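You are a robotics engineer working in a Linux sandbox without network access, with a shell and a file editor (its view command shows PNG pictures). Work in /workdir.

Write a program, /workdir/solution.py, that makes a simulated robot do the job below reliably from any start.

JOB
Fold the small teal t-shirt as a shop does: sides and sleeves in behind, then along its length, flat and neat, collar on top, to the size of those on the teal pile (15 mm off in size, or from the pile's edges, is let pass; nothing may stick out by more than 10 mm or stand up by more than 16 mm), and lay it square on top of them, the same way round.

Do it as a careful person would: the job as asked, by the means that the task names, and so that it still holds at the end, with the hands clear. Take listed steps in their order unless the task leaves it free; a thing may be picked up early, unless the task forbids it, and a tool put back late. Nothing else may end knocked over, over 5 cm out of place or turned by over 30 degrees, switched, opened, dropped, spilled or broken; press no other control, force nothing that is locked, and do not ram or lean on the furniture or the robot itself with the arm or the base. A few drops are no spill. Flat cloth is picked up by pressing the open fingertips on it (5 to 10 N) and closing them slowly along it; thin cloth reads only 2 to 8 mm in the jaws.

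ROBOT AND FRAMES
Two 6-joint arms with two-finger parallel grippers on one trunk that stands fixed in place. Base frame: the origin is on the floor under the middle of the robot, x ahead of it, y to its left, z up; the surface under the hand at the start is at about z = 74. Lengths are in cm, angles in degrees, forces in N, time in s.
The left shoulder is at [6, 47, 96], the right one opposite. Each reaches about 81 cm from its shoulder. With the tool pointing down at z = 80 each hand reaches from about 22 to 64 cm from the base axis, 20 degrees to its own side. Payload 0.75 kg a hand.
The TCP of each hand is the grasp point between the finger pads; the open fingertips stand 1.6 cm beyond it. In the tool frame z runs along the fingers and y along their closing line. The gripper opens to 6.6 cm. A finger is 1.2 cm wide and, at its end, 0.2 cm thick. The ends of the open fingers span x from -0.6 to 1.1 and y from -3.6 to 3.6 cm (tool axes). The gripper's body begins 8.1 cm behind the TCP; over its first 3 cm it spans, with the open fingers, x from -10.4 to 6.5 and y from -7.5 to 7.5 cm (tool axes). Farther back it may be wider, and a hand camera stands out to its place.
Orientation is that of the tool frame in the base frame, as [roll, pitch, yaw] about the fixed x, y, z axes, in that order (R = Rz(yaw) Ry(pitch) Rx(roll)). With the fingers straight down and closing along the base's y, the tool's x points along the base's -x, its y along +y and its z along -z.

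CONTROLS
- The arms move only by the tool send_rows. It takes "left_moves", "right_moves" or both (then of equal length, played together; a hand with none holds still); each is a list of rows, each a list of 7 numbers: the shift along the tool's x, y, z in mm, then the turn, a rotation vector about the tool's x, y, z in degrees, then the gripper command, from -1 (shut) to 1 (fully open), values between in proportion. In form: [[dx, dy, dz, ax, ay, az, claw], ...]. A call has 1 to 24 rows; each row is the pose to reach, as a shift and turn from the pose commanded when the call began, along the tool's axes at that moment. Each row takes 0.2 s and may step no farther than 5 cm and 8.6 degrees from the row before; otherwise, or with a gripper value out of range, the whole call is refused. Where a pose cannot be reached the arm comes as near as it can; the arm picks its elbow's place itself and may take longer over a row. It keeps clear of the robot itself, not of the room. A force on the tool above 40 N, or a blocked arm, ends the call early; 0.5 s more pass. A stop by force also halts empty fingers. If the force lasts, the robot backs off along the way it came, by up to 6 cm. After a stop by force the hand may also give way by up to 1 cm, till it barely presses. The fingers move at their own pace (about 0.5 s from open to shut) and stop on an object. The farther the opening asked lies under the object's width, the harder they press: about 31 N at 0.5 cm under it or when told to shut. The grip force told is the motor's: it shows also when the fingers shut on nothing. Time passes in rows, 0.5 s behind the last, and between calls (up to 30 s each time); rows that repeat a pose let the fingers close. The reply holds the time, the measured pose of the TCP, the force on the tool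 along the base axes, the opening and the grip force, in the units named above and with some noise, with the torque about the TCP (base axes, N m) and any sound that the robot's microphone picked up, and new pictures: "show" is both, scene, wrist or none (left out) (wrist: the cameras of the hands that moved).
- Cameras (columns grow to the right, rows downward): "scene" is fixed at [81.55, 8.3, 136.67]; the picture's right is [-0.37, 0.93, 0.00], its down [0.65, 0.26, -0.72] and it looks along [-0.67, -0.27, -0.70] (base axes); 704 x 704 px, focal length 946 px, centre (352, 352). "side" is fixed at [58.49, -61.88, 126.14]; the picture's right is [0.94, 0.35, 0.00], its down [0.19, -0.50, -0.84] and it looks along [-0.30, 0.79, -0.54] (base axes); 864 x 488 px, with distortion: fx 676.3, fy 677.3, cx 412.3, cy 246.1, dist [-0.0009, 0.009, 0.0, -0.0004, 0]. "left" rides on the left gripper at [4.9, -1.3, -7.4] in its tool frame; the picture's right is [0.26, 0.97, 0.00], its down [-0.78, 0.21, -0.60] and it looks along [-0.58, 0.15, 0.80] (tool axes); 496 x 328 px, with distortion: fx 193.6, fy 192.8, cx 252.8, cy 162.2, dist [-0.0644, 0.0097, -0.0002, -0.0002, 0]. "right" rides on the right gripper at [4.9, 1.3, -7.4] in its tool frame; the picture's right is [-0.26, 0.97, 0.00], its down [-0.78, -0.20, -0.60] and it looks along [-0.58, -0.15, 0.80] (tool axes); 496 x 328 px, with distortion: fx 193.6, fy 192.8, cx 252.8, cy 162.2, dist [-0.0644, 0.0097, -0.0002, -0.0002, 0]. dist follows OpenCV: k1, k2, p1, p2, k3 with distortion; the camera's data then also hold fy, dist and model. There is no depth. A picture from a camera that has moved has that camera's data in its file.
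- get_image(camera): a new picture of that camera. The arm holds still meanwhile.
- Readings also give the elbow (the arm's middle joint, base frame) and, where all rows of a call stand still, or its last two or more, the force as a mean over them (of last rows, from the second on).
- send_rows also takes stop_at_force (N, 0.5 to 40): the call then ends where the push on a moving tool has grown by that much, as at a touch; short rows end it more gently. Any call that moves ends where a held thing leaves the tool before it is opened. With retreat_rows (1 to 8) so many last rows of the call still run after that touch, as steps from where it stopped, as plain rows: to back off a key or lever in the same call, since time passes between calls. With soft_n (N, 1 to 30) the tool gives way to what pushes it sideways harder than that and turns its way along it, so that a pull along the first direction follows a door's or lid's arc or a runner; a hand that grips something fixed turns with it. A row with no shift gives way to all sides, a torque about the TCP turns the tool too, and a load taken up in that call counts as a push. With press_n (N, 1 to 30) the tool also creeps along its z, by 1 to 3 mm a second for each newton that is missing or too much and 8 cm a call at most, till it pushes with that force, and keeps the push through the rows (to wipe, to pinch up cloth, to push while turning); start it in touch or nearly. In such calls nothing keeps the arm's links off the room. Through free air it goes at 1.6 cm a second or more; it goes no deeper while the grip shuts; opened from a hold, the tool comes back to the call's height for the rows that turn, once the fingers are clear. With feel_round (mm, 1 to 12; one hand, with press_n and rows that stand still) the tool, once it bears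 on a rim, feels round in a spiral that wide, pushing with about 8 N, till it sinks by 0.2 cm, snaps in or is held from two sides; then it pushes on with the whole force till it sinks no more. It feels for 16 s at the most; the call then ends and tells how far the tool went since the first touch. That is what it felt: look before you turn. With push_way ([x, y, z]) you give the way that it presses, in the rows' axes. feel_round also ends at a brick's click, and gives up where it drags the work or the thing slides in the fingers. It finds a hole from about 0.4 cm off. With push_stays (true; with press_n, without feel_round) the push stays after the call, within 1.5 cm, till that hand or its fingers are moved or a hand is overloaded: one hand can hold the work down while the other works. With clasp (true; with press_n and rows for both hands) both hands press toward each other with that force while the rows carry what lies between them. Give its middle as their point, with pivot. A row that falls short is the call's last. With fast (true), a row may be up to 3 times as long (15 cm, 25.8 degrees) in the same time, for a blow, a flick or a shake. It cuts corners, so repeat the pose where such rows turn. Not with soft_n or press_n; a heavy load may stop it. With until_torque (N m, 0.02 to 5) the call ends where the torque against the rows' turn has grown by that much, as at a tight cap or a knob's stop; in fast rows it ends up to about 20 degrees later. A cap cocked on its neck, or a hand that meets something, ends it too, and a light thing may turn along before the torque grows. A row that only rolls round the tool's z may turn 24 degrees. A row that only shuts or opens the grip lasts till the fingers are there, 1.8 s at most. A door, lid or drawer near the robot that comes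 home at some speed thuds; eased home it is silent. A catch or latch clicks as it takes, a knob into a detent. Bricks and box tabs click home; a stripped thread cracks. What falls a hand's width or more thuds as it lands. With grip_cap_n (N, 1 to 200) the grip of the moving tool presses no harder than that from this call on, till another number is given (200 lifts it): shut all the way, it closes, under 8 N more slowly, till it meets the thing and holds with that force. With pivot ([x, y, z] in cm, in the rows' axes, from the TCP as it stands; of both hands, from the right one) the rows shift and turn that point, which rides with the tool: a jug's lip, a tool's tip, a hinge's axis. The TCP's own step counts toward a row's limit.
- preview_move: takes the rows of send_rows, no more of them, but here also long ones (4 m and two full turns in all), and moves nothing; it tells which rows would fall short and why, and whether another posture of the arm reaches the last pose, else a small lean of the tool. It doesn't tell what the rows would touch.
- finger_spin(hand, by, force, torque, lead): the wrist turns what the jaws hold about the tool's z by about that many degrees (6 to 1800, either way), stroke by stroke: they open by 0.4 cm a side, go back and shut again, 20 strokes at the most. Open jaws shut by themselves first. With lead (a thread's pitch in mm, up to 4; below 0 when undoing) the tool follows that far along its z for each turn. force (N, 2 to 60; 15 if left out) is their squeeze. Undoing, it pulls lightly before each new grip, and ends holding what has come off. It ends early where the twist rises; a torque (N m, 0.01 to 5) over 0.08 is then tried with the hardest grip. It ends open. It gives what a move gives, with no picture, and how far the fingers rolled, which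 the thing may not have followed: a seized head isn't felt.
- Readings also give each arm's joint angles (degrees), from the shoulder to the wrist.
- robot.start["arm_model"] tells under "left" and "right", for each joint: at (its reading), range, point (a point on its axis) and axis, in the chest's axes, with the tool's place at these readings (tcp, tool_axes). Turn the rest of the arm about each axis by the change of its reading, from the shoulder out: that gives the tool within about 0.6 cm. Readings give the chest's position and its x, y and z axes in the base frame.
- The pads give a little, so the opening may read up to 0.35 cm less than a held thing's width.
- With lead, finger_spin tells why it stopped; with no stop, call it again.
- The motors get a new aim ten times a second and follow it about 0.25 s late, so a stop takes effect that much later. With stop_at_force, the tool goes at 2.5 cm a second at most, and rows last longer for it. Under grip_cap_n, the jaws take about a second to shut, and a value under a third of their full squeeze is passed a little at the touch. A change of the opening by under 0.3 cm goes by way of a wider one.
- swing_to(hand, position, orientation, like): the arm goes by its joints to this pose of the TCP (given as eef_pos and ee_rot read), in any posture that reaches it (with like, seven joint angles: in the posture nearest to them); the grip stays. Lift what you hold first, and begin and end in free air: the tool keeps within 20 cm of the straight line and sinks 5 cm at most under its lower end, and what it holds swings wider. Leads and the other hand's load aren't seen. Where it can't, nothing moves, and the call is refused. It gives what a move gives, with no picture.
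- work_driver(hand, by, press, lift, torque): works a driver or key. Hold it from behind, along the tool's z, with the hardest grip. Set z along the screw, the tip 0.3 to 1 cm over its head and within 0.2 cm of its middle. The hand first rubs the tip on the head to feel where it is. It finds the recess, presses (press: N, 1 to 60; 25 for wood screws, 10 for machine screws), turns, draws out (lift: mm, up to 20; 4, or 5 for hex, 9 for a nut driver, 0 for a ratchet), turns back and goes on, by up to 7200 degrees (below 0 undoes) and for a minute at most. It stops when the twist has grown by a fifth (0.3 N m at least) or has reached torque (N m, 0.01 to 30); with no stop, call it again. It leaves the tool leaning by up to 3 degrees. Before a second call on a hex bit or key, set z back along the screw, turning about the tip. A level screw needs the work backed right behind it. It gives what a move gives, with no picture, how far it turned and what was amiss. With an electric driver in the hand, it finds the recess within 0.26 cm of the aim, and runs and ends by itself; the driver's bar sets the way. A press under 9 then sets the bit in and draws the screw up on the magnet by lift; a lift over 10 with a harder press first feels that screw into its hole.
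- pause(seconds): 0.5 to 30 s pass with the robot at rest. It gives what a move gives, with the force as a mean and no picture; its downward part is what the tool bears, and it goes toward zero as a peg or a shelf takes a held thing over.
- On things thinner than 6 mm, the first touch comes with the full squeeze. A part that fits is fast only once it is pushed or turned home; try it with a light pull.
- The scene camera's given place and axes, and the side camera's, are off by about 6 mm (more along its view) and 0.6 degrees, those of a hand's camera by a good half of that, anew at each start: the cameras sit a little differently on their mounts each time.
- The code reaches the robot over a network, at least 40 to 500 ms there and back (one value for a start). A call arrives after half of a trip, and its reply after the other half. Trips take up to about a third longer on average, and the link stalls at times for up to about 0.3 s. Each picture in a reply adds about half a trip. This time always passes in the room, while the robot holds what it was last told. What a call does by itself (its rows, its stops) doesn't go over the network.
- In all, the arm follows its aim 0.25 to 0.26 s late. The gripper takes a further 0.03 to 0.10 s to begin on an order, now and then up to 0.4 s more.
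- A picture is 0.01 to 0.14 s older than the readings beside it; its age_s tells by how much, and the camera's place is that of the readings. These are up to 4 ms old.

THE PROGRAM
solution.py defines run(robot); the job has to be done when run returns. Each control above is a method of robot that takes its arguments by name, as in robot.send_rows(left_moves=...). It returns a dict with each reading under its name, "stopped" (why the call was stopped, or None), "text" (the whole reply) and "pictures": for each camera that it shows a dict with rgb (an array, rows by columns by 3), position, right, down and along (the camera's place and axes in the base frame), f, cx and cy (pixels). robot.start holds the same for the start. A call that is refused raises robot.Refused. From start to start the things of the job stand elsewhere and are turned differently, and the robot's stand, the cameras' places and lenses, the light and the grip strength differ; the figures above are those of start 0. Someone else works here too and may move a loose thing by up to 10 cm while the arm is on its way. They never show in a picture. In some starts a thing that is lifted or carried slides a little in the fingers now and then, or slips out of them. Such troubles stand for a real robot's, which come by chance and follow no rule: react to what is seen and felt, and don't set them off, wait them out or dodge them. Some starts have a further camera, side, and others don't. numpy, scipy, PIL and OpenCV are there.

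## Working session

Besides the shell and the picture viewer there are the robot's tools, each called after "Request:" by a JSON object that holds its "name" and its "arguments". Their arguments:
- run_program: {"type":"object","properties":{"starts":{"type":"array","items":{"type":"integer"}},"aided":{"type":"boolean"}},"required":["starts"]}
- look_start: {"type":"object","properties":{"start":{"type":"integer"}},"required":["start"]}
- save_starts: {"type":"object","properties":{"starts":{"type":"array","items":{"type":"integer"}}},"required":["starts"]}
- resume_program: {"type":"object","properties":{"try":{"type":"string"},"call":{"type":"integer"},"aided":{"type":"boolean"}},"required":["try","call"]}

Start 0 reads:
clock: 0.0
left_eef_pos: [34.22, 8.46, 100.52]
left_ee_rot: [179.2, -0.5, 179.7]
left_wrist_force: [-1.2, 0.2, -0.8]
left_ft_torque: [0.0, -0.03, -0.01]
left_finger_gap: 6.61
left_finger_force: 0.1
left_joint angles: [53.8, 25.0, 0.0, 65.4, 0.0, 90.6, 53.5]
left_elbow: [16.7, 32.4, 120.7]
right_eef_pos: [41.61, -27.76, 99.9]
right_ee_rot: [-179.6, -0.8, -179.9]
right_wrist_force: [-0.3, -0.9, 0.3]
right_ft_torque: [-0.01, -0.02, 0.02]
right_finger_gap: 6.61
right_finger_force: 0.1
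right_joint angles: [28.4, 10.1, 0.0, 88.7, 0.0, 82.1, 28.2]
right_elbow: [15.81, -41.7, 124.52]
chest position: [0.01, -0.01, 95.99]
chest axes: [[1.0, 0.0, 0.0], [0.0, 1.0, 0.0], [0.0, 0.0, 1.0]]
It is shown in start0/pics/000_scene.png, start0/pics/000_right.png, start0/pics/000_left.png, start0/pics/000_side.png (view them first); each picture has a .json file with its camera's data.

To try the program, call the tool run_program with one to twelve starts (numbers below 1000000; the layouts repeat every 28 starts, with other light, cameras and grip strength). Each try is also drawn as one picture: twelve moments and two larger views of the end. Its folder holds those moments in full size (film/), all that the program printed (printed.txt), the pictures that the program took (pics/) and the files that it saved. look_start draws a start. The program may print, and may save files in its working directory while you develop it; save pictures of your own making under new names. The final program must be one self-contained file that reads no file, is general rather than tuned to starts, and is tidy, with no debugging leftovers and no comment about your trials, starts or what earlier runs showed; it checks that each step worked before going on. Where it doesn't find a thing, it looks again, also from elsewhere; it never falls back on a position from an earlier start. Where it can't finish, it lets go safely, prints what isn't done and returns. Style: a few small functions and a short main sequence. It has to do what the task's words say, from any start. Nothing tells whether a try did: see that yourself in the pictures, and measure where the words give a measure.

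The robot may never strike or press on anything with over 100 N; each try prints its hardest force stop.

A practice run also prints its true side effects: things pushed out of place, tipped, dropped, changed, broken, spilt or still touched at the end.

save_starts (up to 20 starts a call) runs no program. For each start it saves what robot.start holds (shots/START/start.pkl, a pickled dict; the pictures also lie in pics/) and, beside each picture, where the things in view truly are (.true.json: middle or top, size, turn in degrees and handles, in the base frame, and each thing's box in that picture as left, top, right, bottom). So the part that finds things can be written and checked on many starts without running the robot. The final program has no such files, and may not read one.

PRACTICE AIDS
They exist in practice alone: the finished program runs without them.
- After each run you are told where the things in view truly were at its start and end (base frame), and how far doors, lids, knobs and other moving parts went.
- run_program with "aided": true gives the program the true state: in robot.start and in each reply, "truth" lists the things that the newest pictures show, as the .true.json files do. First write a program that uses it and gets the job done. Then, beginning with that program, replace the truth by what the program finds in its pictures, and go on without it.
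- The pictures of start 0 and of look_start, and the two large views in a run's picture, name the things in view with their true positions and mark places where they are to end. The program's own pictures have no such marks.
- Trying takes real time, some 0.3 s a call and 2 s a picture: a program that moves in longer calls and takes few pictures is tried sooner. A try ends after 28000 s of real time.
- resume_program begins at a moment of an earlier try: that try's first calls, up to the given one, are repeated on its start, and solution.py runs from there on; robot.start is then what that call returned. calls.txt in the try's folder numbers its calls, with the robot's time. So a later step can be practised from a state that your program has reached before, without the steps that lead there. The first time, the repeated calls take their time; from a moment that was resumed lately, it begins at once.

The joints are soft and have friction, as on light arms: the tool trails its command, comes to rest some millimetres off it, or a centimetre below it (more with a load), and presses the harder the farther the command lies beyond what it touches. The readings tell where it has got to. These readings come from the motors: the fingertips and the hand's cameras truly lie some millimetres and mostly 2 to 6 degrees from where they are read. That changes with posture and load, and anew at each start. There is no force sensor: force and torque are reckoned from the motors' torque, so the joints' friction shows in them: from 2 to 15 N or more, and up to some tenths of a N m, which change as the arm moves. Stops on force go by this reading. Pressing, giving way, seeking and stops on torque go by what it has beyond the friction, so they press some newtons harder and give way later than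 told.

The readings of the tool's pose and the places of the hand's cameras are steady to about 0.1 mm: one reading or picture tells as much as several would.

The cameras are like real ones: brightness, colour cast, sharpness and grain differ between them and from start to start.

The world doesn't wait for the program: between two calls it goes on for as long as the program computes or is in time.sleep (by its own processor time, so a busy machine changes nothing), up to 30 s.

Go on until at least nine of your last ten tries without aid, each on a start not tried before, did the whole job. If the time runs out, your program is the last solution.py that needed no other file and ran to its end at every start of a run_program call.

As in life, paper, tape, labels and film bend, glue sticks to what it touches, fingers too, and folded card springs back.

```bash
cd /workdir && ls -laR . | head -50 && cat start0/pics/*.json; nproc; free -g
```

```text
.:
total 16
drwxr-xr-x  4 agent agent 4096 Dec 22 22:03 .
drwxr-xr-x 22 root  root  4096 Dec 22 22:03 ..
drwxr-xr-x  2 agent agent 4096 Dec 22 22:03 pics
drwxr-xr-x  3 agent agent 4096 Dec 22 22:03 start0

./pics:
total 8
drwxr-xr-x 2 agent agent 4096 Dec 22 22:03 .
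drwxr-xr-x 4 agent agent 4096 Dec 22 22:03 ..

./start0:
total 12
drwxr-xr-x 3 agent agent 4096 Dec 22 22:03 .
drwxr-xr-x 4 agent agent 4096 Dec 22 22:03 ..
drwxr-xr-x 2 agent agent 4096 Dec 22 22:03 pics

./start0/pics:
total 1816
drwxr-xr-x 2 agent agent   4096 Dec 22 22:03 .
drwxr-xr-x 3 agent agent   4096 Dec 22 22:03 ..
-rw-r--r-- 1 agent agent    273 Jan  1  1970 000_left.json
-rw-r--r-- 1 agent agent 227262 Jan  1  1970 000_left.png
-rw-r--r-- 1 agent agent    276 Jan  1  1970 000_right.json
-rw-r--r-- 1 agent agent 249381 Jan  1  1970 000_right.png
-rw-r--r-- 1 agent agent    192 Jan  1  1970 000_scene.json
-rw-r--r-- 1 agent agent 791981 Jan  1  1970 000_scene.png
-rw-r--r-- 1 agent agent    271 Jan  1  1970 000_side.json
-rw-r--r-- 1 agent agent 558802 Jan  1  1970 000_side.png
{"position": [29.48, 7.12, 107.88], "right": [-0.25, 0.9681, 0.0146], "down": [0.7829, 0.1933, 0.5914], "along": [0.5697, 0.1592, -0.8063], "f": 193.6, "cx": 252.8, "cy": 162.2, "fy": 192.8, "dist": [-0.0644, 0.0097, -0.0002, -0.0002, 0], "model": "radial", "age_s": 0.048}{"position": [36.91, -26.5, 107.38], "right": [0.2545, 0.967, -0.012], "down": [0.7846, -0.1992, 0.5873], "along": [0.5655, -0.1589, -0.8093], "f": 193.6, "cx": 252.8, "cy": 162.2, "fy": 192.8, "dist": [-0.0644, 0.0097, -0.0002, -0.0002, 0], "model": "radial", "age_s": 0.038}{"position": [81.55, 8.3, 136.67], "right": [-0.372, 0.9282, 0.0], "down": [0.6464, 0.2591, -0.7177], "along": [-0.6662, -0.267, -0.6964], "f": 946.0, "cx": 352.0, "cy": 352.0, "age_s": 0.056}{"position": [58.49, -61.88, 126.14], "right": [0.9352, 0.3542, 0.0], "down": [0.1901, -0.5018, -0.8439], "along": [-0.2989, 0.7892, -0.5365], "f": 676.3, "cx": 412.3, "cy": 246.1, "fy": 677.3, "dist": [-0.0009, 0.009, 0.0, -0.0004, 0], "model": "radial", "age_s":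 0.056}2
               total        used        free      shared  buff/cache   available
Mem:               3           0           3           0           0           3
Swap:              0           0           0
```

View /workdir/start0/pics/000_scene.png

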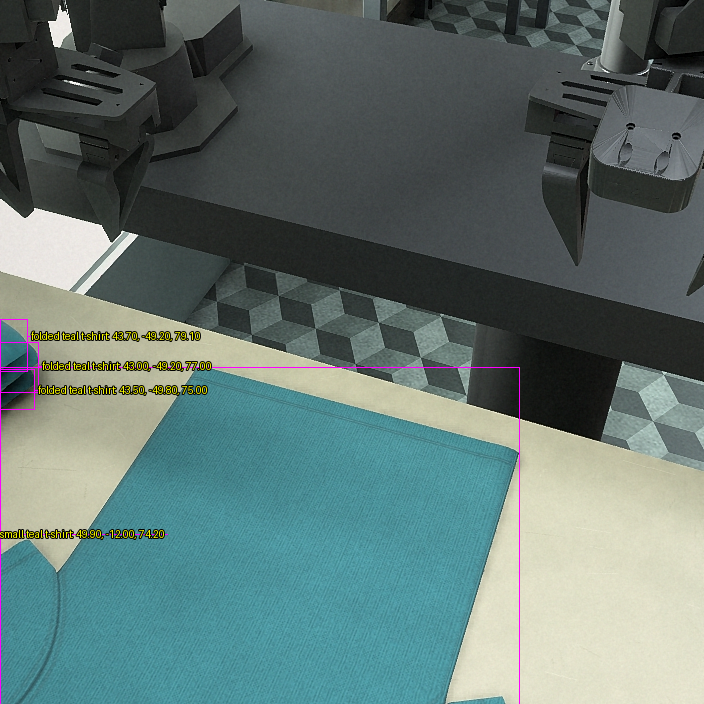

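View /workdir/start0/pics/000_right.png

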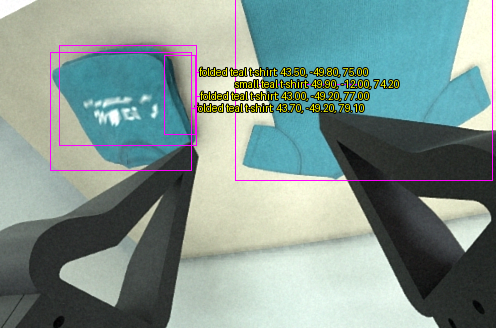

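View /workdir/start0/pics/000_left.png

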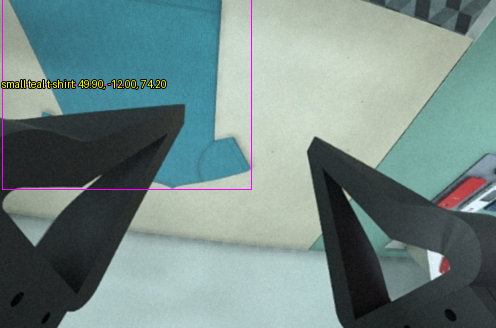

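View /workdir/start0/pics/000_side.png

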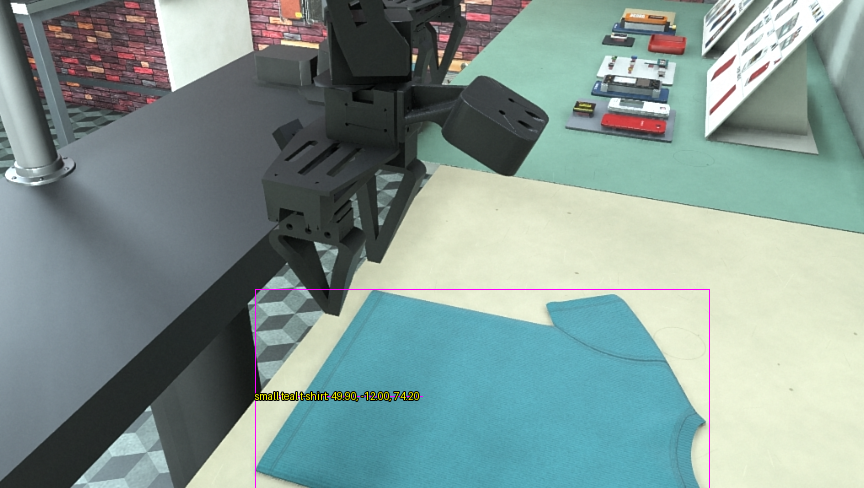

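Request:
{"name": "save_starts", "arguments": {"starts": [0,1,2,3,4,5,6,7,8,9,10,11,12,13]}}

```text
shots/0: start.pkl, pics/000_scene.true.json, pics/000_right.true.json, pics/000_left.true.json, pics/000_side.true.json
shots/1: start.pkl, pics/000_scene.true.json, pics/000_right.true.json, pics/000_left.true.json, pics/000_side.true.json
shots/2: start.pkl, pics/000_scene.true.json, pics/000_right.true.json, pics/000_left.true.json, pics/000_side.true.json
shots/3: start.pkl, pics/000_scene.true.json, pics/000_right.true.json, pics/000_left.true.json, pics/000_side.true.json
shots/4: start.pkl, pics/000_scene.true.json, pics/000_right.true.json, pics/000_left.true.json, pics/000_side.true.json
shots/5: start.pkl, pics/000_scene.true.json, pics/000_right.true.json, pics/000_left.true.json, pics/000_side.true.json
shots/6: start.pkl, pics/000_scene.true.json, pics/000_right.true.json, pics/000_left.true.json, pics/000_side.true.json
shots/7: start.pkl, pics/000_scene.true.json, pics/000_right.true.json, pics/000_left.true.json, pics/000_side.true.json
shots/8: start.pkl, pics/000_scene.true.json, pics/000_right.true.json, pics/000_left.true.json, pics/000_side.true.json
shots/9: start.pkl, pics/000_scene.true.json, pics/000_right.true.json, pics/000_left.true.json, pics/000_side.true.json
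shots/10: start.pkl, pics/000_scene.true.json, pics/000_right.true.json, pics/000_left.true.json, pics/000_side.true.json
shots/11: start.pkl, pics/000_scene.true.json, pics/000_right.true.json, pics/000_left.true.json, pics/000_side.true.json
shots/12: start.pkl, pics/000_scene.true.json, pics/000_right.true.json, pics/000_left.true.json, pics/000_side.true.json
shots/13: start.pkl, pics/000_scene.true.json, pics/000_right.true.json, pics/000_left.true.json, pics/000_side.true.json
```

Request:
{"name": "look_start", "arguments": {"start": 0}}

```text
clock: 0.0
left_eef_pos: [34.22, 8.46, 100.52]
left_ee_rot: [179.2, -0.5, 179.7]
left_wrist_force: [-1.2, 0.2, -0.8]
left_ft_torque: [0.0, -0.03, -0.01]
left_finger_gap: 6.61
left_finger_force: 0.1
left_joint angles: [53.8, 25.0, 0.0, 65.4, 0.0, 90.6, 53.5]
left_elbow: [16.7, 32.4, 120.7]
right_eef_pos: [41.61, -27.76, 99.9]
right_ee_rot: [-179.6, -0.8, -179.9]
right_wrist_force: [-0.3, -0.9, 0.3]
right_ft_torque: [-0.01, -0.02, 0.02]
right_finger_gap: 6.61
right_finger_force: 0.1
right_joint angles: [28.4, 10.1, 0.0, 88.7, 0.0, 82.1, 28.2]
right_elbow: [15.81, -41.7, 124.52]
chest position: [0.01, -0.01, 95.99]
chest axes: [[1.0, 0.0, 0.0], [0.0, 1.0, 0.0], [0.0, 0.0, 1.0]]
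pictures: runs/002_start0/pics/000_scene.png, runs/002_start0/pics/000_right.png, runs/002_start0/pics/000_left.png, runs/002_start0/pics/000_side.png
```

Request:
{"name": "save_starts", "arguments": {"starts": [14,15,16,17,18,19,20,21,22,23,24,25,26,27]}}

```text
shots/14: start.pkl, pics/000_scene.true.json, pics/000_right.true.json, pics/000_left.true.json, pics/000_side.true.json
shots/15: start.pkl, pics/000_scene.true.json, pics/000_right.true.json, pics/000_left.true.json, pics/000_side.true.json
shots/16: start.pkl, pics/000_scene.true.json, pics/000_right.true.json, pics/000_left.true.json, pics/000_side.true.json
shots/17: start.pkl, pics/000_scene.true.json, pics/000_right.true.json, pics/000_left.true.json, pics/000_side.true.json
shots/18: start.pkl, pics/000_scene.true.json, pics/000_right.true.json, pics/000_left.true.json, pics/000_side.true.json
shots/19: start.pkl, pics/000_scene.true.json, pics/000_right.true.json, pics/000_left.true.json, pics/000_side.true.json
shots/20: start.pkl, pics/000_scene.true.json, pics/000_right.true.json, pics/000_left.true.json, pics/000_side.true.json
shots/21: start.pkl, pics/000_scene.true.json, pics/000_right.true.json, pics/000_left.true.json, pics/000_side.true.json
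shots/22: start.pkl, pics/000_scene.true.json, pics/000_right.true.json, pics/000_left.true.json, pics/000_side.true.json
shots/23: start.pkl, pics/000_scene.true.json, pics/000_right.true.json, pics/000_left.true.json, pics/000_side.true.json
shots/24: start.pkl, pics/000_scene.true.json, pics/000_right.true.json, pics/000_left.true.json, pics/000_side.true.json
shots/25: start.pkl, pics/000_scene.true.json, pics/000_right.true.json, pics/000_left.true.json, pics/000_side.true.json
shots/26: start.pkl, pics/000_scene.true.json, pics/000_right.true.json, pics/000_left.true.json, pics/000_side.true.json
shots/27: start.pkl, pics/000_scene.true.json, pics/000_right.true.json, pics/000_left.true.json, pics/000_side.true.json
```

```bash
cd /workdir && ls shots/0 shots/0/pics; for f in shots/0/pics/*.true.json; do echo $f; cat $f; echo; done; python3 -c "
import pickle
d=pickle.load(open('shots/0/start.pkl','rb'))
for k,v in d.items():
    if k!='pictures': print(k, repr(v))
for k,v in d['pictures'].items():
    print(k, {a:(b if a!='rgb' else b.shape) for a,b in v.items()})
"; python3 -V; pip list 2>/dev/null
```

```text
shots/0:
pics
start.pkl

shots/0/pics:
000_left.json
000_left.png
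000_left.true.json
000_right.json
000_right.png
000_right.true.json
000_scene.json
000_scene.png
000_scene.true.json
000_side.json
000_side.png
000_side.true.json
shots/0/pics/000_left.true.json
{"time_s": 0.0, "things": [{"name": "small teal t-shirt", "centre": [49.9, -12.0, 74.2], "corners": [[59.2, 11.4, 74.3], [28.9, 2.4, 74.3], [29.9, -27.8, 74.2], [60.8, -34.6, 74.3]], "top_z": 74.8, "own_corners": [[29.9, -27.8, 74.2], [28.9, 2.4, 74.3], [59.2, 11.4, 74.3], [60.8, -34.6, 74.3]], "lies_open": 1.0, "neck": [67.9, -11.4, 74.2], "box": [2, -16, 251, 189]}, {"name": "folded teal t-shirt", "centre": [43.7, -49.2, 79.1], "size": [18.0, 19.9, 2.0], "yaw": -101.0, "tilt": 0, "foot_top_z": [78.1, 80.1]}, {"name": "folded teal t-shirt", "centre": [43.0, -49.2, 77.0], "size": [18.0, 19.9, 2.0], "yaw": -100.0, "tilt": 0, "foot_top_z": [75.8, 78.3]}, {"name": "folded teal t-shirt", "centre": [43.5, -49.8, 75.0], "size": [18.0, 19.9, 2.0], "yaw": -102.0, "tilt": 0, "foot_top_z": [73.7, 76.2]}]}
shots/0/pics/000_right.true.json
{"time_s": 0.0, "things": [{"name": "small teal t-shirt", "centre": [49.9, -12.0, 74.2], "corners": [[59.2, 11.4, 74.3], [28.9, 2.4, 74.3], [29.9, -27.8, 74.2], [60.8, -34.6, 74.3]], "top_z": 74.8, "own_corners": [[29.9, -27.8, 74.2], [28.9, 2.4, 74.3], [59.2, 11.4, 74.3], [60.8, -34.6, 74.3]], "lies_open": 1.0, "neck": [67.9, -11.4, 74.2], "box": [235, -16, 492, 180]}, {"name": "folded teal t-shirt", "centre": [43.7, -49.2, 79.1], "size": [18.0, 19.9, 2.0], "yaw": -101.0, "tilt": 0, "foot_top_z": [78.1, 80.1], "box": [50, 52, 191, 170]}, {"name": "folded teal t-shirt", "centre": [43.0, -49.2, 77.0], "size": [18.0, 19.9, 2.0], "yaw": -100.0, "tilt": 0, "foot_top_z": [75.8, 78.3], "box": [59, 45, 196, 145]}, {"name": "folded teal t-shirt", "centre": [43.5,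 -49.8, 75.0], "size": [18.0, 19.9, 2.0], "yaw": -102.0, "tilt": 0, "foot_top_z": [73.7, 76.2], "box": [164, 55, 195, 134]}]}
shots/0/pics/000_scene.true.json
{"time_s": 0.0, "things": [{"name": "small teal t-shirt", "centre": [49.9, -12.0, 74.2], "corners": [[59.2, 11.4, 74.3], [28.9, 2.4, 74.3], [29.9, -27.8, 74.2], [60.8, -34.6, 74.3]], "top_z": 74.8, "own_corners": [[29.9, -27.8, 74.2], [28.9, 2.4, 74.3], [59.2, 11.4, 74.3], [60.8, -34.6, 74.3]], "lies_open": 1.0, "neck": [67.9, -11.4, 74.2], "box": [0, 367, 519, 704]}, {"name": "folded teal t-shirt", "centre": [43.7, -49.2, 79.1], "size": [18.0, 19.9, 2.0], "yaw": -101.0, "tilt": 0, "foot_top_z": [78.1, 80.1], "box": [0, 319, 27, 371]}, {"name": "folded teal t-shirt", "centre": [43.0, -49.2, 77.0], "size": [18.0, 19.9, 2.0], "yaw": -100.0, "tilt": 0, "foot_top_z": [75.8, 78.3], "box": [0, 342, 38, 392]}, {"name": "folded teal t-shirt", "centre": [43.5, -49.8, 75.0], "size": [18.0, 19.9, 2.0], "yaw": -102.0, "tilt": 0, "foot_top_z": [73.7, 76.2], "box": [0, 369, 34, 409]}]}
shots/0/pics/000_side.true.json
{"time_s": 0.0, "things": [{"name": "small teal t-shirt", "centre": [49.9, -12.0, 74.2], "corners": [[59.2, 11.4, 74.3], [28.9, 2.4, 74.3], [29.9, -27.8, 74.2], [60.8, -34.6, 74.3]], "top_z": 74.8, "own_corners": [[29.9, -27.8, 74.2], [28.9, 2.4, 74.3], [59.2, 11.4, 74.3], [60.8, -34.6, 74.3]], "lies_open": 1.0, "neck": [67.9, -11.4, 74.2], "box": [255, 289, 709, 503]}, {"name": "folded teal t-shirt", "centre": [43.7, -49.2, 79.1], "size": [18.0, 19.9, 2.0], "yaw": -101.0, "tilt": 0, "foot_top_z": [78.1, 80.1]}, {"name": "folded teal t-shirt", "centre": [43.0, -49.2, 77.0], "size": [18.0, 19.9, 2.0], "yaw": -100.0, "tilt": 0, "foot_top_z": [75.8, 78.3]}, {"name": "folded teal t-shirt", "centre": [43.5, -49.8, 75.0],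 "size": [18.0, 19.9, 2.0], "yaw": -102.0, "tilt": 0, "foot_top_z": [73.7, 76.2]}]}
stopped None
text 'clock: 0.0\nleft_eef_pos: [34.22, 8.46, 100.52]\nleft_ee_rot: [179.2, -0.5, 179.7]\nleft_wrist_force: [-1.2, 0.2, -0.8]\nleft_ft_torque: [0.0, -0.03, -0.01]\nleft_finger_gap: 6.61\nleft_finger_force: 0.1\nleft_joint angles: [53.8, 25.0, 0.0, 65.4, 0.0, 90.6, 53.5]\nleft_elbow: [16.7, 32.4, 120.7]\nright_eef_pos: [41.61, -27.76, 99.9]\nright_ee_rot: [-179.6, -0.8, -179.9]\nright_wrist_force: [-0.3, -0.9, 0.3]\nright_ft_torque: [-0.01, -0.02, 0.02]\nright_finger_gap: 6.61\nright_finger_force: 0.1\nright_joint angles: [28.4, 10.1, 0.0, 88.7, 0.0, 82.1, 28.2]\nright_elbow: [15.81, -41.7, 124.52]\nchest position: [0.01, -0.01, 95.99]\nchest axes: [[1.0, 0.0, 0.0], [0.0, 1.0, 0.0], [0.0, 0.0, 1.0]]'
clock 0.0
left_eef_pos [34.22, 8.46, 100.52]
left_ee_rot [179.2, -0.5, 179.7]
left_wrist_force [-1.2, 0.2, -0.8]
left_ft_torque [0.0, -0.03, -0.01]
left_finger_gap 6.61
left_finger_force 0.1
left_joint angles [53.8, 25.0, 0.0, 65.4, 0.0, 90.6, 53.5]
left_elbow [16.7, 32.4, 120.7]
right_eef_pos [41.61, -27.76, 99.9]
right_ee_rot [-179.6, -0.8, -179.9]
right_wrist_force [-0.3, -0.9, 0.3]
right_ft_torque [-0.01, -0.02, 0.02]
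right_finger_gap 6.61
right_finger_force 0.1
right_joint angles [28.4, 10.1, 0.0, 88.7, 0.0, 82.1, 28.2]
right_elbow [15.81, -41.7, 124.52]
chest position [0.01, -0.01, 95.99]
chest axes [[1.0, 0.0, 0.0], [0.0, 1.0, 0.0], [0.0, 0.0, 1.0]]
arm_model {'left': {'at': [53.79, 25.01, 0.01, 65.37, 0.0, 90.57, 53.47], 'range': [[-175.0, 175.0], [-104.0, 70.0], [0.0, 0.0], [2.0, 178.0], [-175.0, 175.0], [-105.0, 126.0], [-175.0, 175.0]], 'point': [[6.0, 47.0, -4.8], [6.0, 47.0, 0.0], [6.0, 47.0, 0.0], [16.68, 32.41, 24.67], [28.5, 16.28, 24.54], [34.4, 8.21, 24.47], [34.3, 8.35, 14.0]], 'axis': [[0.0, 0.0, -1.0], [0.8068, 0.5908, 0.0], [0.0, 0.0, 0.0], [0.8068, 0.5908, 0.0], [-0.5908, 0.8068, 0.0066], [0.8068, 0.5908, 0.0001], [0.0097, -0.0134, 0.9999]], 'slides': [False, False, False, False, False, False, False], 'tcp': [34.22, 8.47, 4.5], 'tool_axes': [[-0.9999, 0.0048, 0.009], [0.0049, 0.9999, 0.0133], [-0.0089, 0.0134, -0.9999]]}, 'right': {'at': [28.39, 10.13, 0.0, 88.71, 0.0, 82.09, 28.2], 'range': [[-175.0, 175.0], [-104.0, 70.0], [0.0, 0.0], [2.0, 178.0], [-175.0, 175.0], [-105.0, 126.0], [-175.0, 175.0]], 'point': [[6.0, -47.0, -4.8], [6.0, -47.0, 0.0], [6.0, -47.0, 0.0], [15.8, -41.7, 28.48], [33.19, -32.31, 25.41], [41.88, -27.61, 23.87], [41.73, -27.69, 13.4]], 'axis': [[0.0, 0.0, 1.0], [-0.4755, 0.8797, 0.0], [0.0, 0.0, 0.0], [-0.4755, 0.8797, 0.0], [0.8693, 0.4698, -0.1537], [-0.4755, 0.8797, 0.0], [-0.0143, -0.0078, -0.9999]], 'slides': [False, False, False, False, False, False, False], 'tcp': [41.6, -27.76, 3.9], 'tool_axes': [[-0.9999, -0.0024, 0.0136], [-0.0026, 1.0, -0.0077], [-0.0136, -0.0078, -0.9999]]}}
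scene {'position': array([ 81.55,   8.3 , 136.67]), 'right': array([-0.372 ,  0.9282,  0.    ]), 'down': array([ 0.6464,  0.2591, -0.7177]), 'along': array([-0.6662, -0.267 , -0.6964]), 'f': 946.0, 'cx': 352.0, 'cy': 352.0, 'age_s': 0.056, 'rgb': (704, 704, 3)}
right {'position': array([ 36.91, -26.5 , 107.38]), 'right': array([ 0.2545,  0.967 , -0.012 ]), 'down': array([ 0.7846, -0.1992,  0.5873]), 'along': array([ 0.5655, -0.1589, -0.8093]), 'f': 193.6, 'cx': 252.8, 'cy': 162.2, 'fy': 192.8, 'dist': array([-0.0644,  0.0097, -0.0002, -0.0002,  0.    ]), 'model': 'radial', 'age_s': 0.038, 'rgb': (328, 496, 3)}
left {'position': array([ 29.48,   7.12, 107.88]), 'right': array([-0.25  ,  0.9681,  0.0146]), 'down': array([0.7829, 0.1933, 0.5914]), 'along': array([ 0.5697,  0.1592, -0.8063]), 'f': 193.6, 'cx': 252.8, 'cy': 162.2, 'fy': 192.8, 'dist': array([-0.0644,  0.0097, -0.0002, -0.0002,  0.    ]), 'model': 'radial', 'age_s': 0.048, 'rgb': (328, 496, 3)}
side {'position': array([ 58.49, -61.88, 126.14]), 'right': array([0.9352, 0.3542, 0.    ]), 'down': array([ 0.1901, -0.5018, -0.8439]), 'along': array([-0.2989,  0.7892, -0.5365]), 'f': 676.3, 'cx': 412.3, 'cy': 246.1, 'fy': 677.3, 'dist': array([-0.0009,  0.009 ,  0.    , -0.0004,  0.    ]), 'model': 'radial', 'age_s': 0.056, 'rgb': (488, 864, 3)}
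Python 3.13.15
```

```bash
cd /workdir && mkdir -p tools tmp && cat > tools/ov.py <<'E'
import pickle, json, numpy as np, cv2
for s in range(28):
    d=pickle.load(open(f'shots/{s}/start.pkl','rb'))
    t=json.load(open(f'shots/{s}/pics/000_scene.true.json'))['things']
    print(s,'L',d['left_eef_pos'],'R',d['right_eef_pos'],'scene',d['pictures']['scene']['position'],d['pictures']['scene']['f'], 'side',d['pictures'].get('side',{}).get('position'), d['chest position'], d['arm_model']['left']['point'][1])
    for x in t:
        if 'corners' in x: print('    ',x['name'],x['centre'],x['own_corners'],x['neck'],x['top_z'])
        else: print('    ',x['name'],x.get('centre'),x.get('size'),x.get('yaw'),x.get('foot_top_z'))
for g in range(4):
    rows=[]
    for s in range(g*7,g*7+7):
        d=pickle.load(open(f'shots/{s}/start.pkl','rb'))
        r=[]
        for c,w in (('scene',250),('side',440),('right',380),('left',380)):
            if c in d['pictures']: r.append(cv2.resize(d['pictures'][c]['rgb'],(w,250),interpolation=cv2.INTER_AREA))
            else: r.append(np.zeros((250,w,3),np.uint8))
        r=np.hstack(r); cv2.putText(r,str(s),(5,25),0,0.9,(255,0,0),2); rows.append(r)
    cv2.imwrite(f'tmp/ov{g}.png',np.vstack(rows)[...,::-1])
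E
python3 tools/ov.py; python3 -c "
import numpy, scipy, cv2, PIL; print(numpy.__version__, scipy.__version__, cv2.__version__)
import importlib
for m in ['matplotlib','mujoco','numba','torch','sklearn','skimage']:
    print(m, importlib.util.find_spec(m) is not None)"; which gcc g++ cc
```

```text
0 L [34.22, 8.46, 100.52] R [41.61, -27.76, 99.9] scene [ 81.55   8.3  136.67] 946.0 side [ 58.49 -61.88 126.14] [0.01, -0.01, 95.99] [6.0, 47.0, 0.0]
     small teal t-shirt [49.9, -12.0, 74.2] [[29.9, -27.8, 74.2], [28.9, 2.4, 74.3], [59.2, 11.4, 74.3], [60.8, -34.6, 74.3]] [67.9, -11.4, 74.2] 74.8
     folded teal t-shirt [43.7, -49.2, 79.1] [18.0, 19.9, 2.0] -101.0 [78.1, 80.1]
     folded teal t-shirt [43.0, -49.2, 77.0] [18.0, 19.9, 2.0] -100.0 [75.8, 78.3]
     folded teal t-shirt [43.5, -49.8, 75.0] [18.0, 19.9, 2.0] -102.0 [73.7, 76.2]
1 L [34.83, 5.19, 99.53] R [36.64, -25.03, 106.3] scene [ 67.35 -29.14 143.22] 967.1 side [ -4.83 -38.28 143.27] [-0.01, -0.0, 96.01] [6.0, 47.0, 0.0]
     small teal t-shirt [42.5, -3.0, 74.2] [[22.7, -18.9, 74.2], [21.3, 11.2, 74.3], [51.6, 20.5, 74.3], [53.6, -25.5, 74.3]] [60.5, -2.2, 74.2] 74.8
     folded teal t-shirt [34.5, -43.9, 79.1] [18.0, 19.9, 2.0] -87.0 [78.1, 80.1]
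     folded teal t-shirt [33.9, -43.7, 77.0] [18.0, 19.9, 2.0] -86.0 [75.8, 78.3]
     folded teal t-shirt [34.6, -44.4, 75.0] [18.0, 19.9, 2.0] -89.0 [73.7, 76.2]
2 L [34.1, 9.11, 102.6] R [44.17, -29.92, 102.95] scene [-11.96 -46.22 132.88] 967.1 side [ 77.04 -14.99 145.02] [0.01, 0.0, 96.0] [6.0, 47.0, 0.0]
     small teal t-shirt [44.9, -7.0, 74.2] [[24.9, -22.8, 74.2], [23.9, 7.4, 74.3], [54.2, 16.4, 74.3], [55.8, -29.6, 74.3]] [62.9, -6.4, 74.2] 74.8
     folded teal t-shirt [33.1, -36.4, 79.1] [18.0, 19.9, 2.0] -89.0 [78.1, 80.1]
     folded teal t-shirt [32.6, -36.3, 77.0] [18.0, 19.9, 2.0] -88.0 [75.8, 78.3]
     folded teal t-shirt [33.2, -36.9, 75.0] [18.0, 19.9, 2.0] -91.0 [73.7, 76.2]
3 L [37.75, 17.55, 100.05] R [31.75, -15.43, 103.02] scene [ 61.81  25.19 145.71] 967.1 side [  1.72  39.44 136.84] [0.02, -0.0, 96.0] [6.0, 47.0, 0.0]
     small teal t-shirt [44.9, -2.0, 74.2] [[24.9, -17.8, 74.2], [23.9, 12.4, 74.3], [54.2, 21.4, 74.3], [55.8, -24.6, 74.3]] [62.9, -1.4, 74.2] 74.8
     folded teal t-shirt [35.8, -37.5, 79.1] [18.0, 19.9, 2.0] -80.0 [78.1, 80.1]
     folded teal t-shirt [35.2, -37.3, 77.0] [18.0, 19.9, 2.0] -79.0 [75.8, 78.3]
     folded teal t-shirt [35.9, -37.7, 75.0] [18.0, 19.9, 2.0] -81.0 [73.7, 76.2]
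4 L [34.03, 9.32, 100.29] R [36.98, -19.23, 98.85] scene [ -4.44  43.65 126.07] 967.1 side [ 59.8   43.19 126.02] [0.01, -0.01, 96.0] [6.0, 47.0, 0.0]
     small teal t-shirt [41.0, 2.0, 74.2] [[20.6, -13.2, 74.2], [20.4, 16.9, 74.3], [50.9, 25.1, 74.3], [51.2, -20.9, 74.3]] [59.0, 2.1, 74.2] 74.8
     folded teal t-shirt [33.9, -37.0, 79.1] [18.0, 19.9, 2.0] -102.0 [78.1, 80.1]
     folded teal t-shirt [33.2, -36.9, 77.0] [18.0, 19.9, 2.0] -101.0 [75.8, 78.3]
     folded teal t-shirt [33.6, -37.5, 75.0] [18.0, 19.9, 2.0] -104.0 [73.7, 76.2]
5 L [35.77, 21.53, 102.84] R [33.86, -9.66, 97.18] scene [ 73.29  35.18 133.85] 967.1 side [ 61.26 -35.81 133.84] [0.0, -0.0, 95.99] [6.0, 47.0, 0.0]
     small teal t-shirt [44.9, 3.0, 74.2] [[24.9, -12.8, 74.2], [23.9, 17.4, 74.3], [54.2, 26.4, 74.3], [55.8, -19.6, 74.3]] [62.9, 3.6, 74.2] 74.8
     folded teal t-shirt [44.8, -35.6, 79.1] [18.0, 19.9, 2.0] -100.0 [78.1, 80.1]
     folded teal t-shirt [44.1, -35.5, 77.0] [18.0, 19.9, 2.0] -99.0 [75.8, 78.3]
     folded teal t-shirt [44.6, -36.1, 75.0] [18.0, 19.9, 2.0] -101.0 [73.7, 76.2]
6 L [34.0, 9.24, 98.97] R [35.0, -22.77, 101.95] scene [ -5.69  35.54 131.57] 967.1 side [-15.09 -39.44 131.59] [-0.01, -0.0, 96.0] [6.0, 47.0, 0.0]
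     small teal t-shirt [40.3, -1.3, 74.2] [[18.9, -15.1, 74.2], [20.7, 15.0, 74.2], [51.8, 21.0, 74.3], [49.0, -24.9, 74.3]] [58.3, -2.4, 74.2] 74.8
     folded teal t-shirt [31.0, -42.5, 79.1] [18.0, 19.9, 2.0] -91.0 [78.1, 80.1]
     folded teal t-shirt [30.5, -42.5, 77.0] [18.0, 19.9, 2.0] -89.0 [75.8, 78.3]
     folded teal t-shirt [31.1, -43.1, 75.0] [18.0, 19.9, 2.0] -92.0 [73.7, 76.2]
7 L [34.66, 6.31, 103.09] R [34.9, -22.89, 107.65] scene [ 62.48 -32.47 145.04] 967.1 side [ 63.38  31.49 134.04] [0.0, -0.0, 96.0] [6.0, 47.0, 0.0]
     small teal t-shirt [44.9, -7.0, 74.2] [[24.9, -22.8, 74.2], [23.9, 7.4, 74.3], [54.2, 16.4, 74.3], [55.8, -29.6, 74.3]] [62.9, -6.4, 74.2] 74.8
     folded teal t-shirt [40.0, -40.5, 79.1] [18.0, 19.9, 2.0] -106.0 [78.1, 80.1]
     folded teal t-shirt [39.2, -40.4, 77.0] [18.0, 19.9, 2.0] -105.0 [75.8, 78.3]
     folded teal t-shirt [39.6, -41.1, 75.0] [18.0, 19.9, 2.0] -108.0 [73.7, 76.2]
8 L [34.01, 9.2, 98.46] R [37.7, -27.85, 96.78] scene [ 77.25 -38.1  131.43] 967.1 side [  0.72  33.64 131.45] [-0.01, 0.01, 96.0] [6.0, 47.0, 0.0]
     small teal t-shirt [43.6, -1.8, 74.2] [[25.3, -19.5, 74.2], [21.2, 10.3, 74.3], [50.5, 22.3, 74.3], [56.7, -23.3, 74.3]] [61.4, 0.6, 74.2] 74.8
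     folded teal t-shirt [35.0, -37.4, 79.1] [18.0, 19.9, 2.0] -95.0 [78.1, 80.1]
     folded teal t-shirt [34.4, -37.4, 77.0] [18.0, 19.9, 2.0] -94.0 [75.8, 78.3]
     folded teal t-shirt [34.9, -38.0, 75.0] [18.0, 19.9, 2.0] -96.0 [73.7, 76.2]
9 L [35.22, 0.4, 100.49] R [40.47, -39.43, 105.06] scene [-14.87 -64.01 178.29] 967.1 side [ 69.35 -18.77 149.76] [0.02, 0.01, 96.01] [6.0, 47.0, 0.0]
     small teal t-shirt [39.9, -12.0, 74.2] [[19.9, -27.8, 74.2], [18.9, 2.4, 74.3], [49.2, 11.4, 74.3], [50.8, -34.6, 74.3]] [57.9, -11.4, 74.2] 74.8
     folded teal t-shirt [34.9, -47.1, 79.1] [18.0, 19.9, 2.0] -112.0 [78.1, 80.1]
     folded teal t-shirt [34.0, -46.9, 77.0] [18.0, 19.9, 2.0] -110.0 [75.8, 78.3]
     folded teal t-shirt [34.4, -47.7, 75.0] [18.0, 19.9, 2.0] -113.0 [73.7, 76.2]
10 L [34.07, 9.24, 101.17] R [37.36, -18.46, 99.46] scene [ 72.03 -37.02 132.83] 967.1 side [ 66.5   38.49 127.84] [-0.01, 0.0, 96.01] [6.0, 47.0, 0.0]
     small teal t-shirt [44.9, -2.0, 74.2] [[24.9, -17.8, 74.2], [23.9, 12.4, 74.3], [54.2, 21.4, 74.3], [55.8, -24.6, 74.3]] [62.9, -1.4, 74.2] 74.8
     folded teal t-shirt [40.2, -38.5, 79.1] [18.0, 19.9, 2.0] -114.0 [78.1, 80.1]
     folded teal t-shirt [39.3, -38.4, 77.0] [18.0, 19.9, 2.0] -113.0 [75.8, 78.3]
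     folded teal t-shirt [39.6, -39.1, 75.0] [18.0, 19.9, 2.0] -115.0 [73.7, 76.2]
11 L [33.07, 12.24, 98.49] R [32.06, -14.64, 102.56] scene [ 38.03  55.97 124.09] 967.1 side [ 70.1   -9.25 141.87] [0.01, -0.0, 96.01] [6.0, 47.0, 0.0]
     small teal t-shirt [40.7, 2.9, 74.2] [[20.6, -12.6, 74.2], [19.8, 17.5, 74.2], [50.2, 26.2, 74.3], [51.3, -19.9, 74.3]] [58.7, 3.4, 74.2] 74.8
     folded teal t-shirt [29.6, -37.3, 79.1] [18.0, 19.9, 2.0] -96.0 [78.1, 80.1]
     folded teal t-shirt [29.0, -37.3, 77.0] [18.0, 19.9, 2.0] -94.0 [75.8, 78.3]
     folded teal t-shirt [29.6, -37.9, 75.0] [18.0, 19.9, 2.0] -97.0 [73.7, 76.2]
12 L [32.74, 13.15, 104.6] R [33.02, -12.36, 103.5] scene [ 75.67 -20.05 136.68] 967.1 side [  5.58  28.67 145.29] [-0.0, -0.01, 96.01] [6.0, 47.0, 0.0]
     small teal t-shirt [44.9, -2.0, 74.2] [[24.9, -17.8, 74.2], [23.9, 12.4, 74.3], [54.2, 21.4, 74.3], [55.8, -24.6, 74.3]] [62.9, -1.4, 74.2] 74.8
     folded teal t-shirt [45.5, -37.9, 79.1] [18.0, 19.9, 2.0] -71.0 [78.1, 80.1]
     folded teal t-shirt [44.9, -37.7, 77.0] [18.0, 19.9, 2.0] -70.0 [75.8, 78.3]
     folded teal t-shirt [45.7, -38.0, 75.0] [18.0, 19.9, 2.0] -72.0 [73.7, 76.2]
13 L [28.78, 1.55, 103.31] R [37.67, -30.27, 106.59] scene [ 75.06  25.95 124.44] 967.1 side [ 72.37 -57.09 124.44] [0.01, -0.02, 95.98] [6.0, 47.0, 0.0]
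     small teal t-shirt [44.9, -12.0, 74.2] [[24.9, -27.8, 74.2], [23.9, 2.4, 74.3], [54.2, 11.4, 74.3], [55.8, -34.6, 74.3]] [62.9, -11.4, 74.2] 74.8
     folded teal t-shirt [44.8, -47.9, 79.1] [18.0, 19.9, 2.0] -93.0 [78.1, 80.1]
     folded teal t-shirt [44.2, -47.9, 77.0] [18.0, 19.9, 2.0] -92.0 [75.8, 78.3]
     folded teal t-shirt [44.7, -48.4, 75.0] [18.0, 19.9, 2.0] -95.0 [73.7, 76.2]
14 L [32.65, 13.34, 100.14] R [32.76, -13.06, 103.17] scene [ -4.52  37.77 136.46] 967.1 side [ 60.76  28.32 141.84] [-0.0, 0.01, 96.02] [6.0, 47.0, 0.0]
     small teal t-shirt [40.9, 4.0, 74.2] [[19.5, -9.8, 74.2], [21.4, 20.3, 74.2], [52.4, 26.3, 74.3], [49.5, -19.6, 74.3]] [58.9, 2.8, 74.2] 74.8
     folded teal t-shirt [32.7, -37.7, 79.1] [18.0, 19.9, 2.0] -110.0 [78.1, 80.1]
     folded teal t-shirt [31.8, -37.5, 77.0] [18.0, 19.9, 2.0] -109.0 [75.8, 78.3]
     folded teal t-shirt [32.2, -38.2, 75.0] [18.0, 19.9, 2.0] -111.0 [73.7, 76.2]
15 L [35.07, 3.17, 101.15] R [42.71, -33.44, 100.39] scene [ 73.45 -41.69 137.72] 967.1 side [ -8.34 -42.71 137.76] [-0.01, 0.01, 96.0] [6.0, 47.0, 0.0]
     small teal t-shirt [45.1, -7.7, 74.2] [[25.5, -23.9, 74.2], [23.8, 6.2, 74.3], [53.8, 15.9, 74.3], [56.5, -30.1, 74.3]] [63.1, -6.6, 74.2] 74.8
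     folded teal t-shirt [42.1, -48.8, 79.1] [18.0, 19.9, 2.0] -121.0 [78.1, 80.1]
     folded teal t-shirt [41.1, -48.5, 77.0] [18.0, 19.9, 2.0] -119.0 [75.8, 78.3]
     folded teal t-shirt [41.3, -49.1, 75.0] [18.0, 19.9, 2.0] -122.0 [73.7, 76.2]
16 L [27.37, 9.36, 106.13] R [26.46, -11.55, 106.94] scene [ 24.82 -55.76 128.3 ] 967.1 side [ 54.5   24.93 145.68] [0.01, -0.0, 95.98] [6.0, 47.0, 0.0]
     small teal t-shirt [39.3, 1.5, 74.2] [[19.3, -14.2, 74.2], [18.3, 15.9, 74.3], [48.7, 24.8, 74.3], [50.1, -21.2, 74.3]] [57.3, 2.1, 74.2] 74.8
     folded teal t-shirt [43.1, -39.7, 79.1] [18.0, 19.9, 2.0] -85.0 [78.1, 80.1]
     folded teal t-shirt [42.5, -39.4, 77.0] [18.0, 19.9, 2.0] -84.0 [75.8, 78.3]
17 L [28.81, 0.8, 105.94] R [38.38, -36.69, 103.57] scene [ 70.68 -50.07 134.77] 967.1 side [ 46.36  60.76 156.57] [0.01, -0.0, 95.99] [6.0, 47.0, 0.0]
     small teal t-shirt [39.6, -6.1, 74.2] [[19.5, -21.6, 74.2], [18.7, 8.5, 74.3], [49.1, 17.2, 74.3], [50.2, -28.9, 74.3]] [57.6, -5.6, 74.2] 74.8
     folded teal t-shirt [35.9, -47.8, 79.1] [18.0, 19.9, 2.0] -86.0 [78.1, 80.1]
     folded teal t-shirt [35.3, -47.5, 77.0] [18.0, 19.9, 2.0] -84.0 [75.8, 78.3]
     folded teal t-shirt [36.0, -48.1, 75.0] [18.0, 19.9, 2.0] -87.0 [73.7, 76.2]
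18 L [28.62, 3.72, 106.74] R [44.29, -28.16, 100.68] scene [ 49.66  29.56 142.14] 933.8 side [-11.77 -48.43 132.01] [-0.0, -0.0, 95.99] [6.0, 47.0, 0.0]
     small teal t-shirt [39.9, -7.0, 74.2] [[19.9, -22.8, 74.2], [18.9, 7.4, 74.3], [49.2, 16.4, 74.3], [50.8, -29.6, 74.3]] [57.9, -6.4, 74.2] 74.8
     folded teal t-shirt [37.3, -43.3, 79.1] [18.0, 19.9, 2.0] -92.0 [78.1, 80.1]
     folded teal t-shirt [36.8, -43.3, 77.0] [18.0, 19.9, 2.0] -91.0 [75.8, 78.3]
     folded teal t-shirt [37.3, -43.9, 75.0] [18.0, 19.9, 2.0] -93.0 [73.7, 76.2]
19 L [28.45, 4.82, 104.55] R [33.56, -24.9, 106.94] scene [ 72.59  16.69 131.27] 967.1 side [1.0000e-02 3.5350e+01 1.3132e+02] [0.0, -0.01, 95.99] [6.0, 47.0, 0.0]
     small teal t-shirt [39.9, -7.0, 74.2] [[19.9, -22.8, 74.2], [18.9, 7.4, 74.3], [49.2, 16.4, 74.3], [50.8, -29.6, 74.3]] [57.9, -6.4, 74.2] 74.8
     folded teal t-shirt [30.1, -37.5, 79.1] [18.0, 19.9, 2.0] -89.0 [78.1, 80.1]
     folded teal t-shirt [29.5, -37.4, 77.0] [18.0, 19.9, 2.0] -88.0 [75.8, 78.3]
     folded teal t-shirt [30.2, -38.0, 75.0] [18.0, 19.9, 2.0] -90.0 [73.7, 76.2]
20 L [34.86, 4.8, 98.06] R [37.6, -26.44, 107.48] scene [  2.13  23.26 144.89] 967.1 side [-10.84 -40.48 139.26] [-0.01, -0.0, 96.0] [6.0, 47.0, 0.0]
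     small teal t-shirt [42.3, -2.2, 74.2] [[21.4, -16.7, 74.2], [22.2, 13.4, 74.3], [53.0, 20.5, 74.3], [51.8, -25.5, 74.3]] [60.3, -2.7, 74.2] 74.8
     folded teal t-shirt [31.5, -41.1, 79.1] [18.0, 19.9, 2.0] -97.0 [78.1, 80.1]
     folded teal t-shirt [30.9, -41.0, 77.0] [18.0, 19.9, 2.0] -96.0 [75.8, 78.3]
     folded teal t-shirt [31.3, -41.6, 75.0] [18.0, 19.9, 2.0] -99.0 [73.7, 76.2]
21 L [33.85, 9.9, 100.59] R [39.71, -22.21, 103.1] scene [ 67.01  35.04 127.72] 967.1 side [-12.87 -48.03 127.8 ] [-0.01, 0.01, 95.97] [6.0, 47.0, 0.0]
     small teal t-shirt [39.9, -2.0, 74.2] [[19.9, -17.8, 74.2], [18.9, 12.4, 74.3], [49.2, 21.4, 74.3], [50.8, -24.6, 74.3]] [57.9, -1.4, 74.2] 74.8
     folded teal t-shirt [36.7, -40.5, 79.1] [18.0, 19.9, 2.0] -118.0 [78.1, 80.1]
     folded teal t-shirt [35.8, -40.3, 77.0] [18.0, 19.9, 2.0] -117.0 [75.8, 78.3]
     folded teal t-shirt [36.0, -41.0, 75.0] [18.0, 19.9, 2.0] -119.0 [73.7, 76.2]
22 L [28.73, -0.83, 94.45] R [41.01, -36.4, 105.93] scene [ 72.31 -51.74 137.37] 967.1 side [-13.8  -42.52 135.22] [0.01, 0.0, 95.99] [6.0, 47.0, 0.0]
     small teal t-shirt [47.0, -10.9, 74.2] [[24.9, -23.5, 74.2], [28.3, 6.4, 74.2], [59.6, 10.9, 74.3], [54.4, -34.9, 74.3]] [64.9, -12.9, 74.2] 74.8
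     folded teal t-shirt [34.7, -52.2, 79.1] [18.0, 19.9, 2.0] -90.0 [78.1, 80.1]
     folded teal t-shirt [34.2, -52.2, 77.0] [18.0, 19.9, 2.0] -89.0 [75.8, 78.3]
     folded teal t-shirt [34.8, -52.8, 75.0] [18.0, 19.9, 2.0] -91.0 [73.7, 76.2]
23 L [33.87, 9.88, 102.91] R [39.6, -23.09, 103.02] scene [ 39.29  51.69 129.01] 967.1 side [ 46.07 114.69 169.14] [0.01, -0.01, 96.01] [6.0, 47.0, 0.0]
     small teal t-shirt [47.4, 5.2, 74.2] [[27.6, -10.8, 74.2], [26.2, 19.3, 74.3], [56.3, 28.7, 74.3], [58.6, -17.3, 74.3]] [65.4, 6.1, 74.2] 74.8
     folded teal t-shirt [39.6, -36.6, 79.1] [18.0, 19.9, 2.0] -54.0 [78.1, 80.1]
     folded teal t-shirt [38.9, -37.6, 77.0] [18.0, 19.9, 2.0] -53.0 [75.8, 78.3]
     folded teal t-shirt [39.7, -37.5, 75.0] [18.0, 19.9, 2.0] -55.0 [73.7, 76.2]
24 L [35.01, 3.4, 97.64] R [33.79, -30.73, 101.53] scene [ 81.63 -38.17 133.38] 967.1 side [ 74.77  54.79 155.52] [-0.01, -0.0, 95.99] [6.0, 47.0, 0.0]
     small teal t-shirt [47.1, -8.6, 74.2] [[27.4, -24.7, 74.2], [25.8, 5.4, 74.2], [56.0, 14.9, 74.3], [58.3, -31.1, 74.3]] [65.1, -7.7, 74.2] 74.8
     folded teal t-shirt [43.6, -45.5, 79.1] [18.0, 19.9, 2.0] -107.0 [78.1, 80.1]
     folded teal t-shirt [42.8, -45.4, 77.0] [18.0, 19.9, 2.0] -106.0 [75.8, 78.3]
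     folded teal t-shirt [43.2, -46.1, 75.0] [18.0, 19.9, 2.0] -108.0 [73.7, 76.2]
25 L [28.63, 2.6, 104.12] R [36.89, -26.62, 100.27] scene [ 76.97 -12.97 143.96] 967.1 side [ 35.76 -62.27 133.91] [-0.02, -0.0, 96.0] [6.0, 47.0, 0.0]
     small teal t-shirt [49.9, -12.0, 74.2] [[29.9, -27.8, 74.2], [28.9, 2.4, 74.3], [59.2, 11.4, 74.3], [60.8, -34.6, 74.3]] [67.9, -11.4, 74.2] 74.8
     folded teal t-shirt [50.4, -49.1, 79.1] [18.0, 19.9, 2.0] -78.0 [78.1, 80.1]
     folded teal t-shirt [49.8, -48.8, 77.0] [18.0, 19.9, 2.0] -77.0 [75.8, 78.3]
     folded teal t-shirt [50.6, -49.3, 75.0] [18.0, 19.9, 2.0] -79.0 [73.7, 76.2]
26 L [33.5, 11.02, 98.05] R [26.39, -11.76, 107.42] scene [ 35.34 -50.02 135.67] 967.1 side [ 70.12  18.27 141.79] [0.01, -0.0, 96.02] [6.0, 47.0, 0.0]
     small teal t-shirt [44.9, -2.0, 74.2] [[24.9, -17.8, 74.2], [23.9, 12.4, 74.3], [54.2, 21.4, 74.3], [55.8, -24.6, 74.3]] [62.9, -1.4, 74.2] 74.8
     folded teal t-shirt [36.0, -37.2, 79.1] [18.0, 19.9, 2.0] -73.0 [78.1, 80.1]
     folded teal t-shirt [35.4, -37.0, 77.0] [18.0, 19.9, 2.0] -72.0 [75.8, 78.3]
     folded teal t-shirt [36.2, -37.3, 75.0] [18.0, 19.9, 2.0] -75.0 [73.7, 76.2]
27 L [28.32, 5.5, 106.27] R [32.31, -26.5, 104.63] scene [ 62.49  28.68 130.9 ] 967.1 side [ 30.13 -63.12 130.93] [-0.0, -0.0, 96.01] [6.0, 47.0, 0.0]
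     small teal t-shirt [39.9, -12.0, 74.2] [[19.9, -27.8, 74.2], [18.9, 2.4, 74.3], [49.2, 11.4, 74.3], [50.8, -34.6, 74.3]] [57.9, -11.4, 74.2] 74.8
     folded teal t-shirt [32.7, -47.5, 79.1] [18.0, 19.9, 2.0] -72.0 [78.1, 80.1]
     folded teal t-shirt [32.0, -47.3, 77.0] [18.0, 19.9, 2.0] -71.0 [75.8, 78.3]
     folded teal t-shirt [32.8, -47.6, 75.0] [18.0, 19.9, 2.0] -74.0 [73.7, 76.2]
2.3.5 1.16.1 4.12.0
matplotlib False
mujoco True
numba False
torch False
sklearn False
skimage Falsewhich: no gcc in (/usr/local/sbin:/usr/local/bin:/usr/sbin:/usr/bin:/sbin:/bin)
which: no g++ in (/usr/local/sbin:/usr/local/bin:/usr/sbin:/usr/bin:/sbin:/bin)
which: no cc in (/usr/local/sbin:/usr/local/bin:/usr/sbin:/usr/bin:/sbin:/bin)
```

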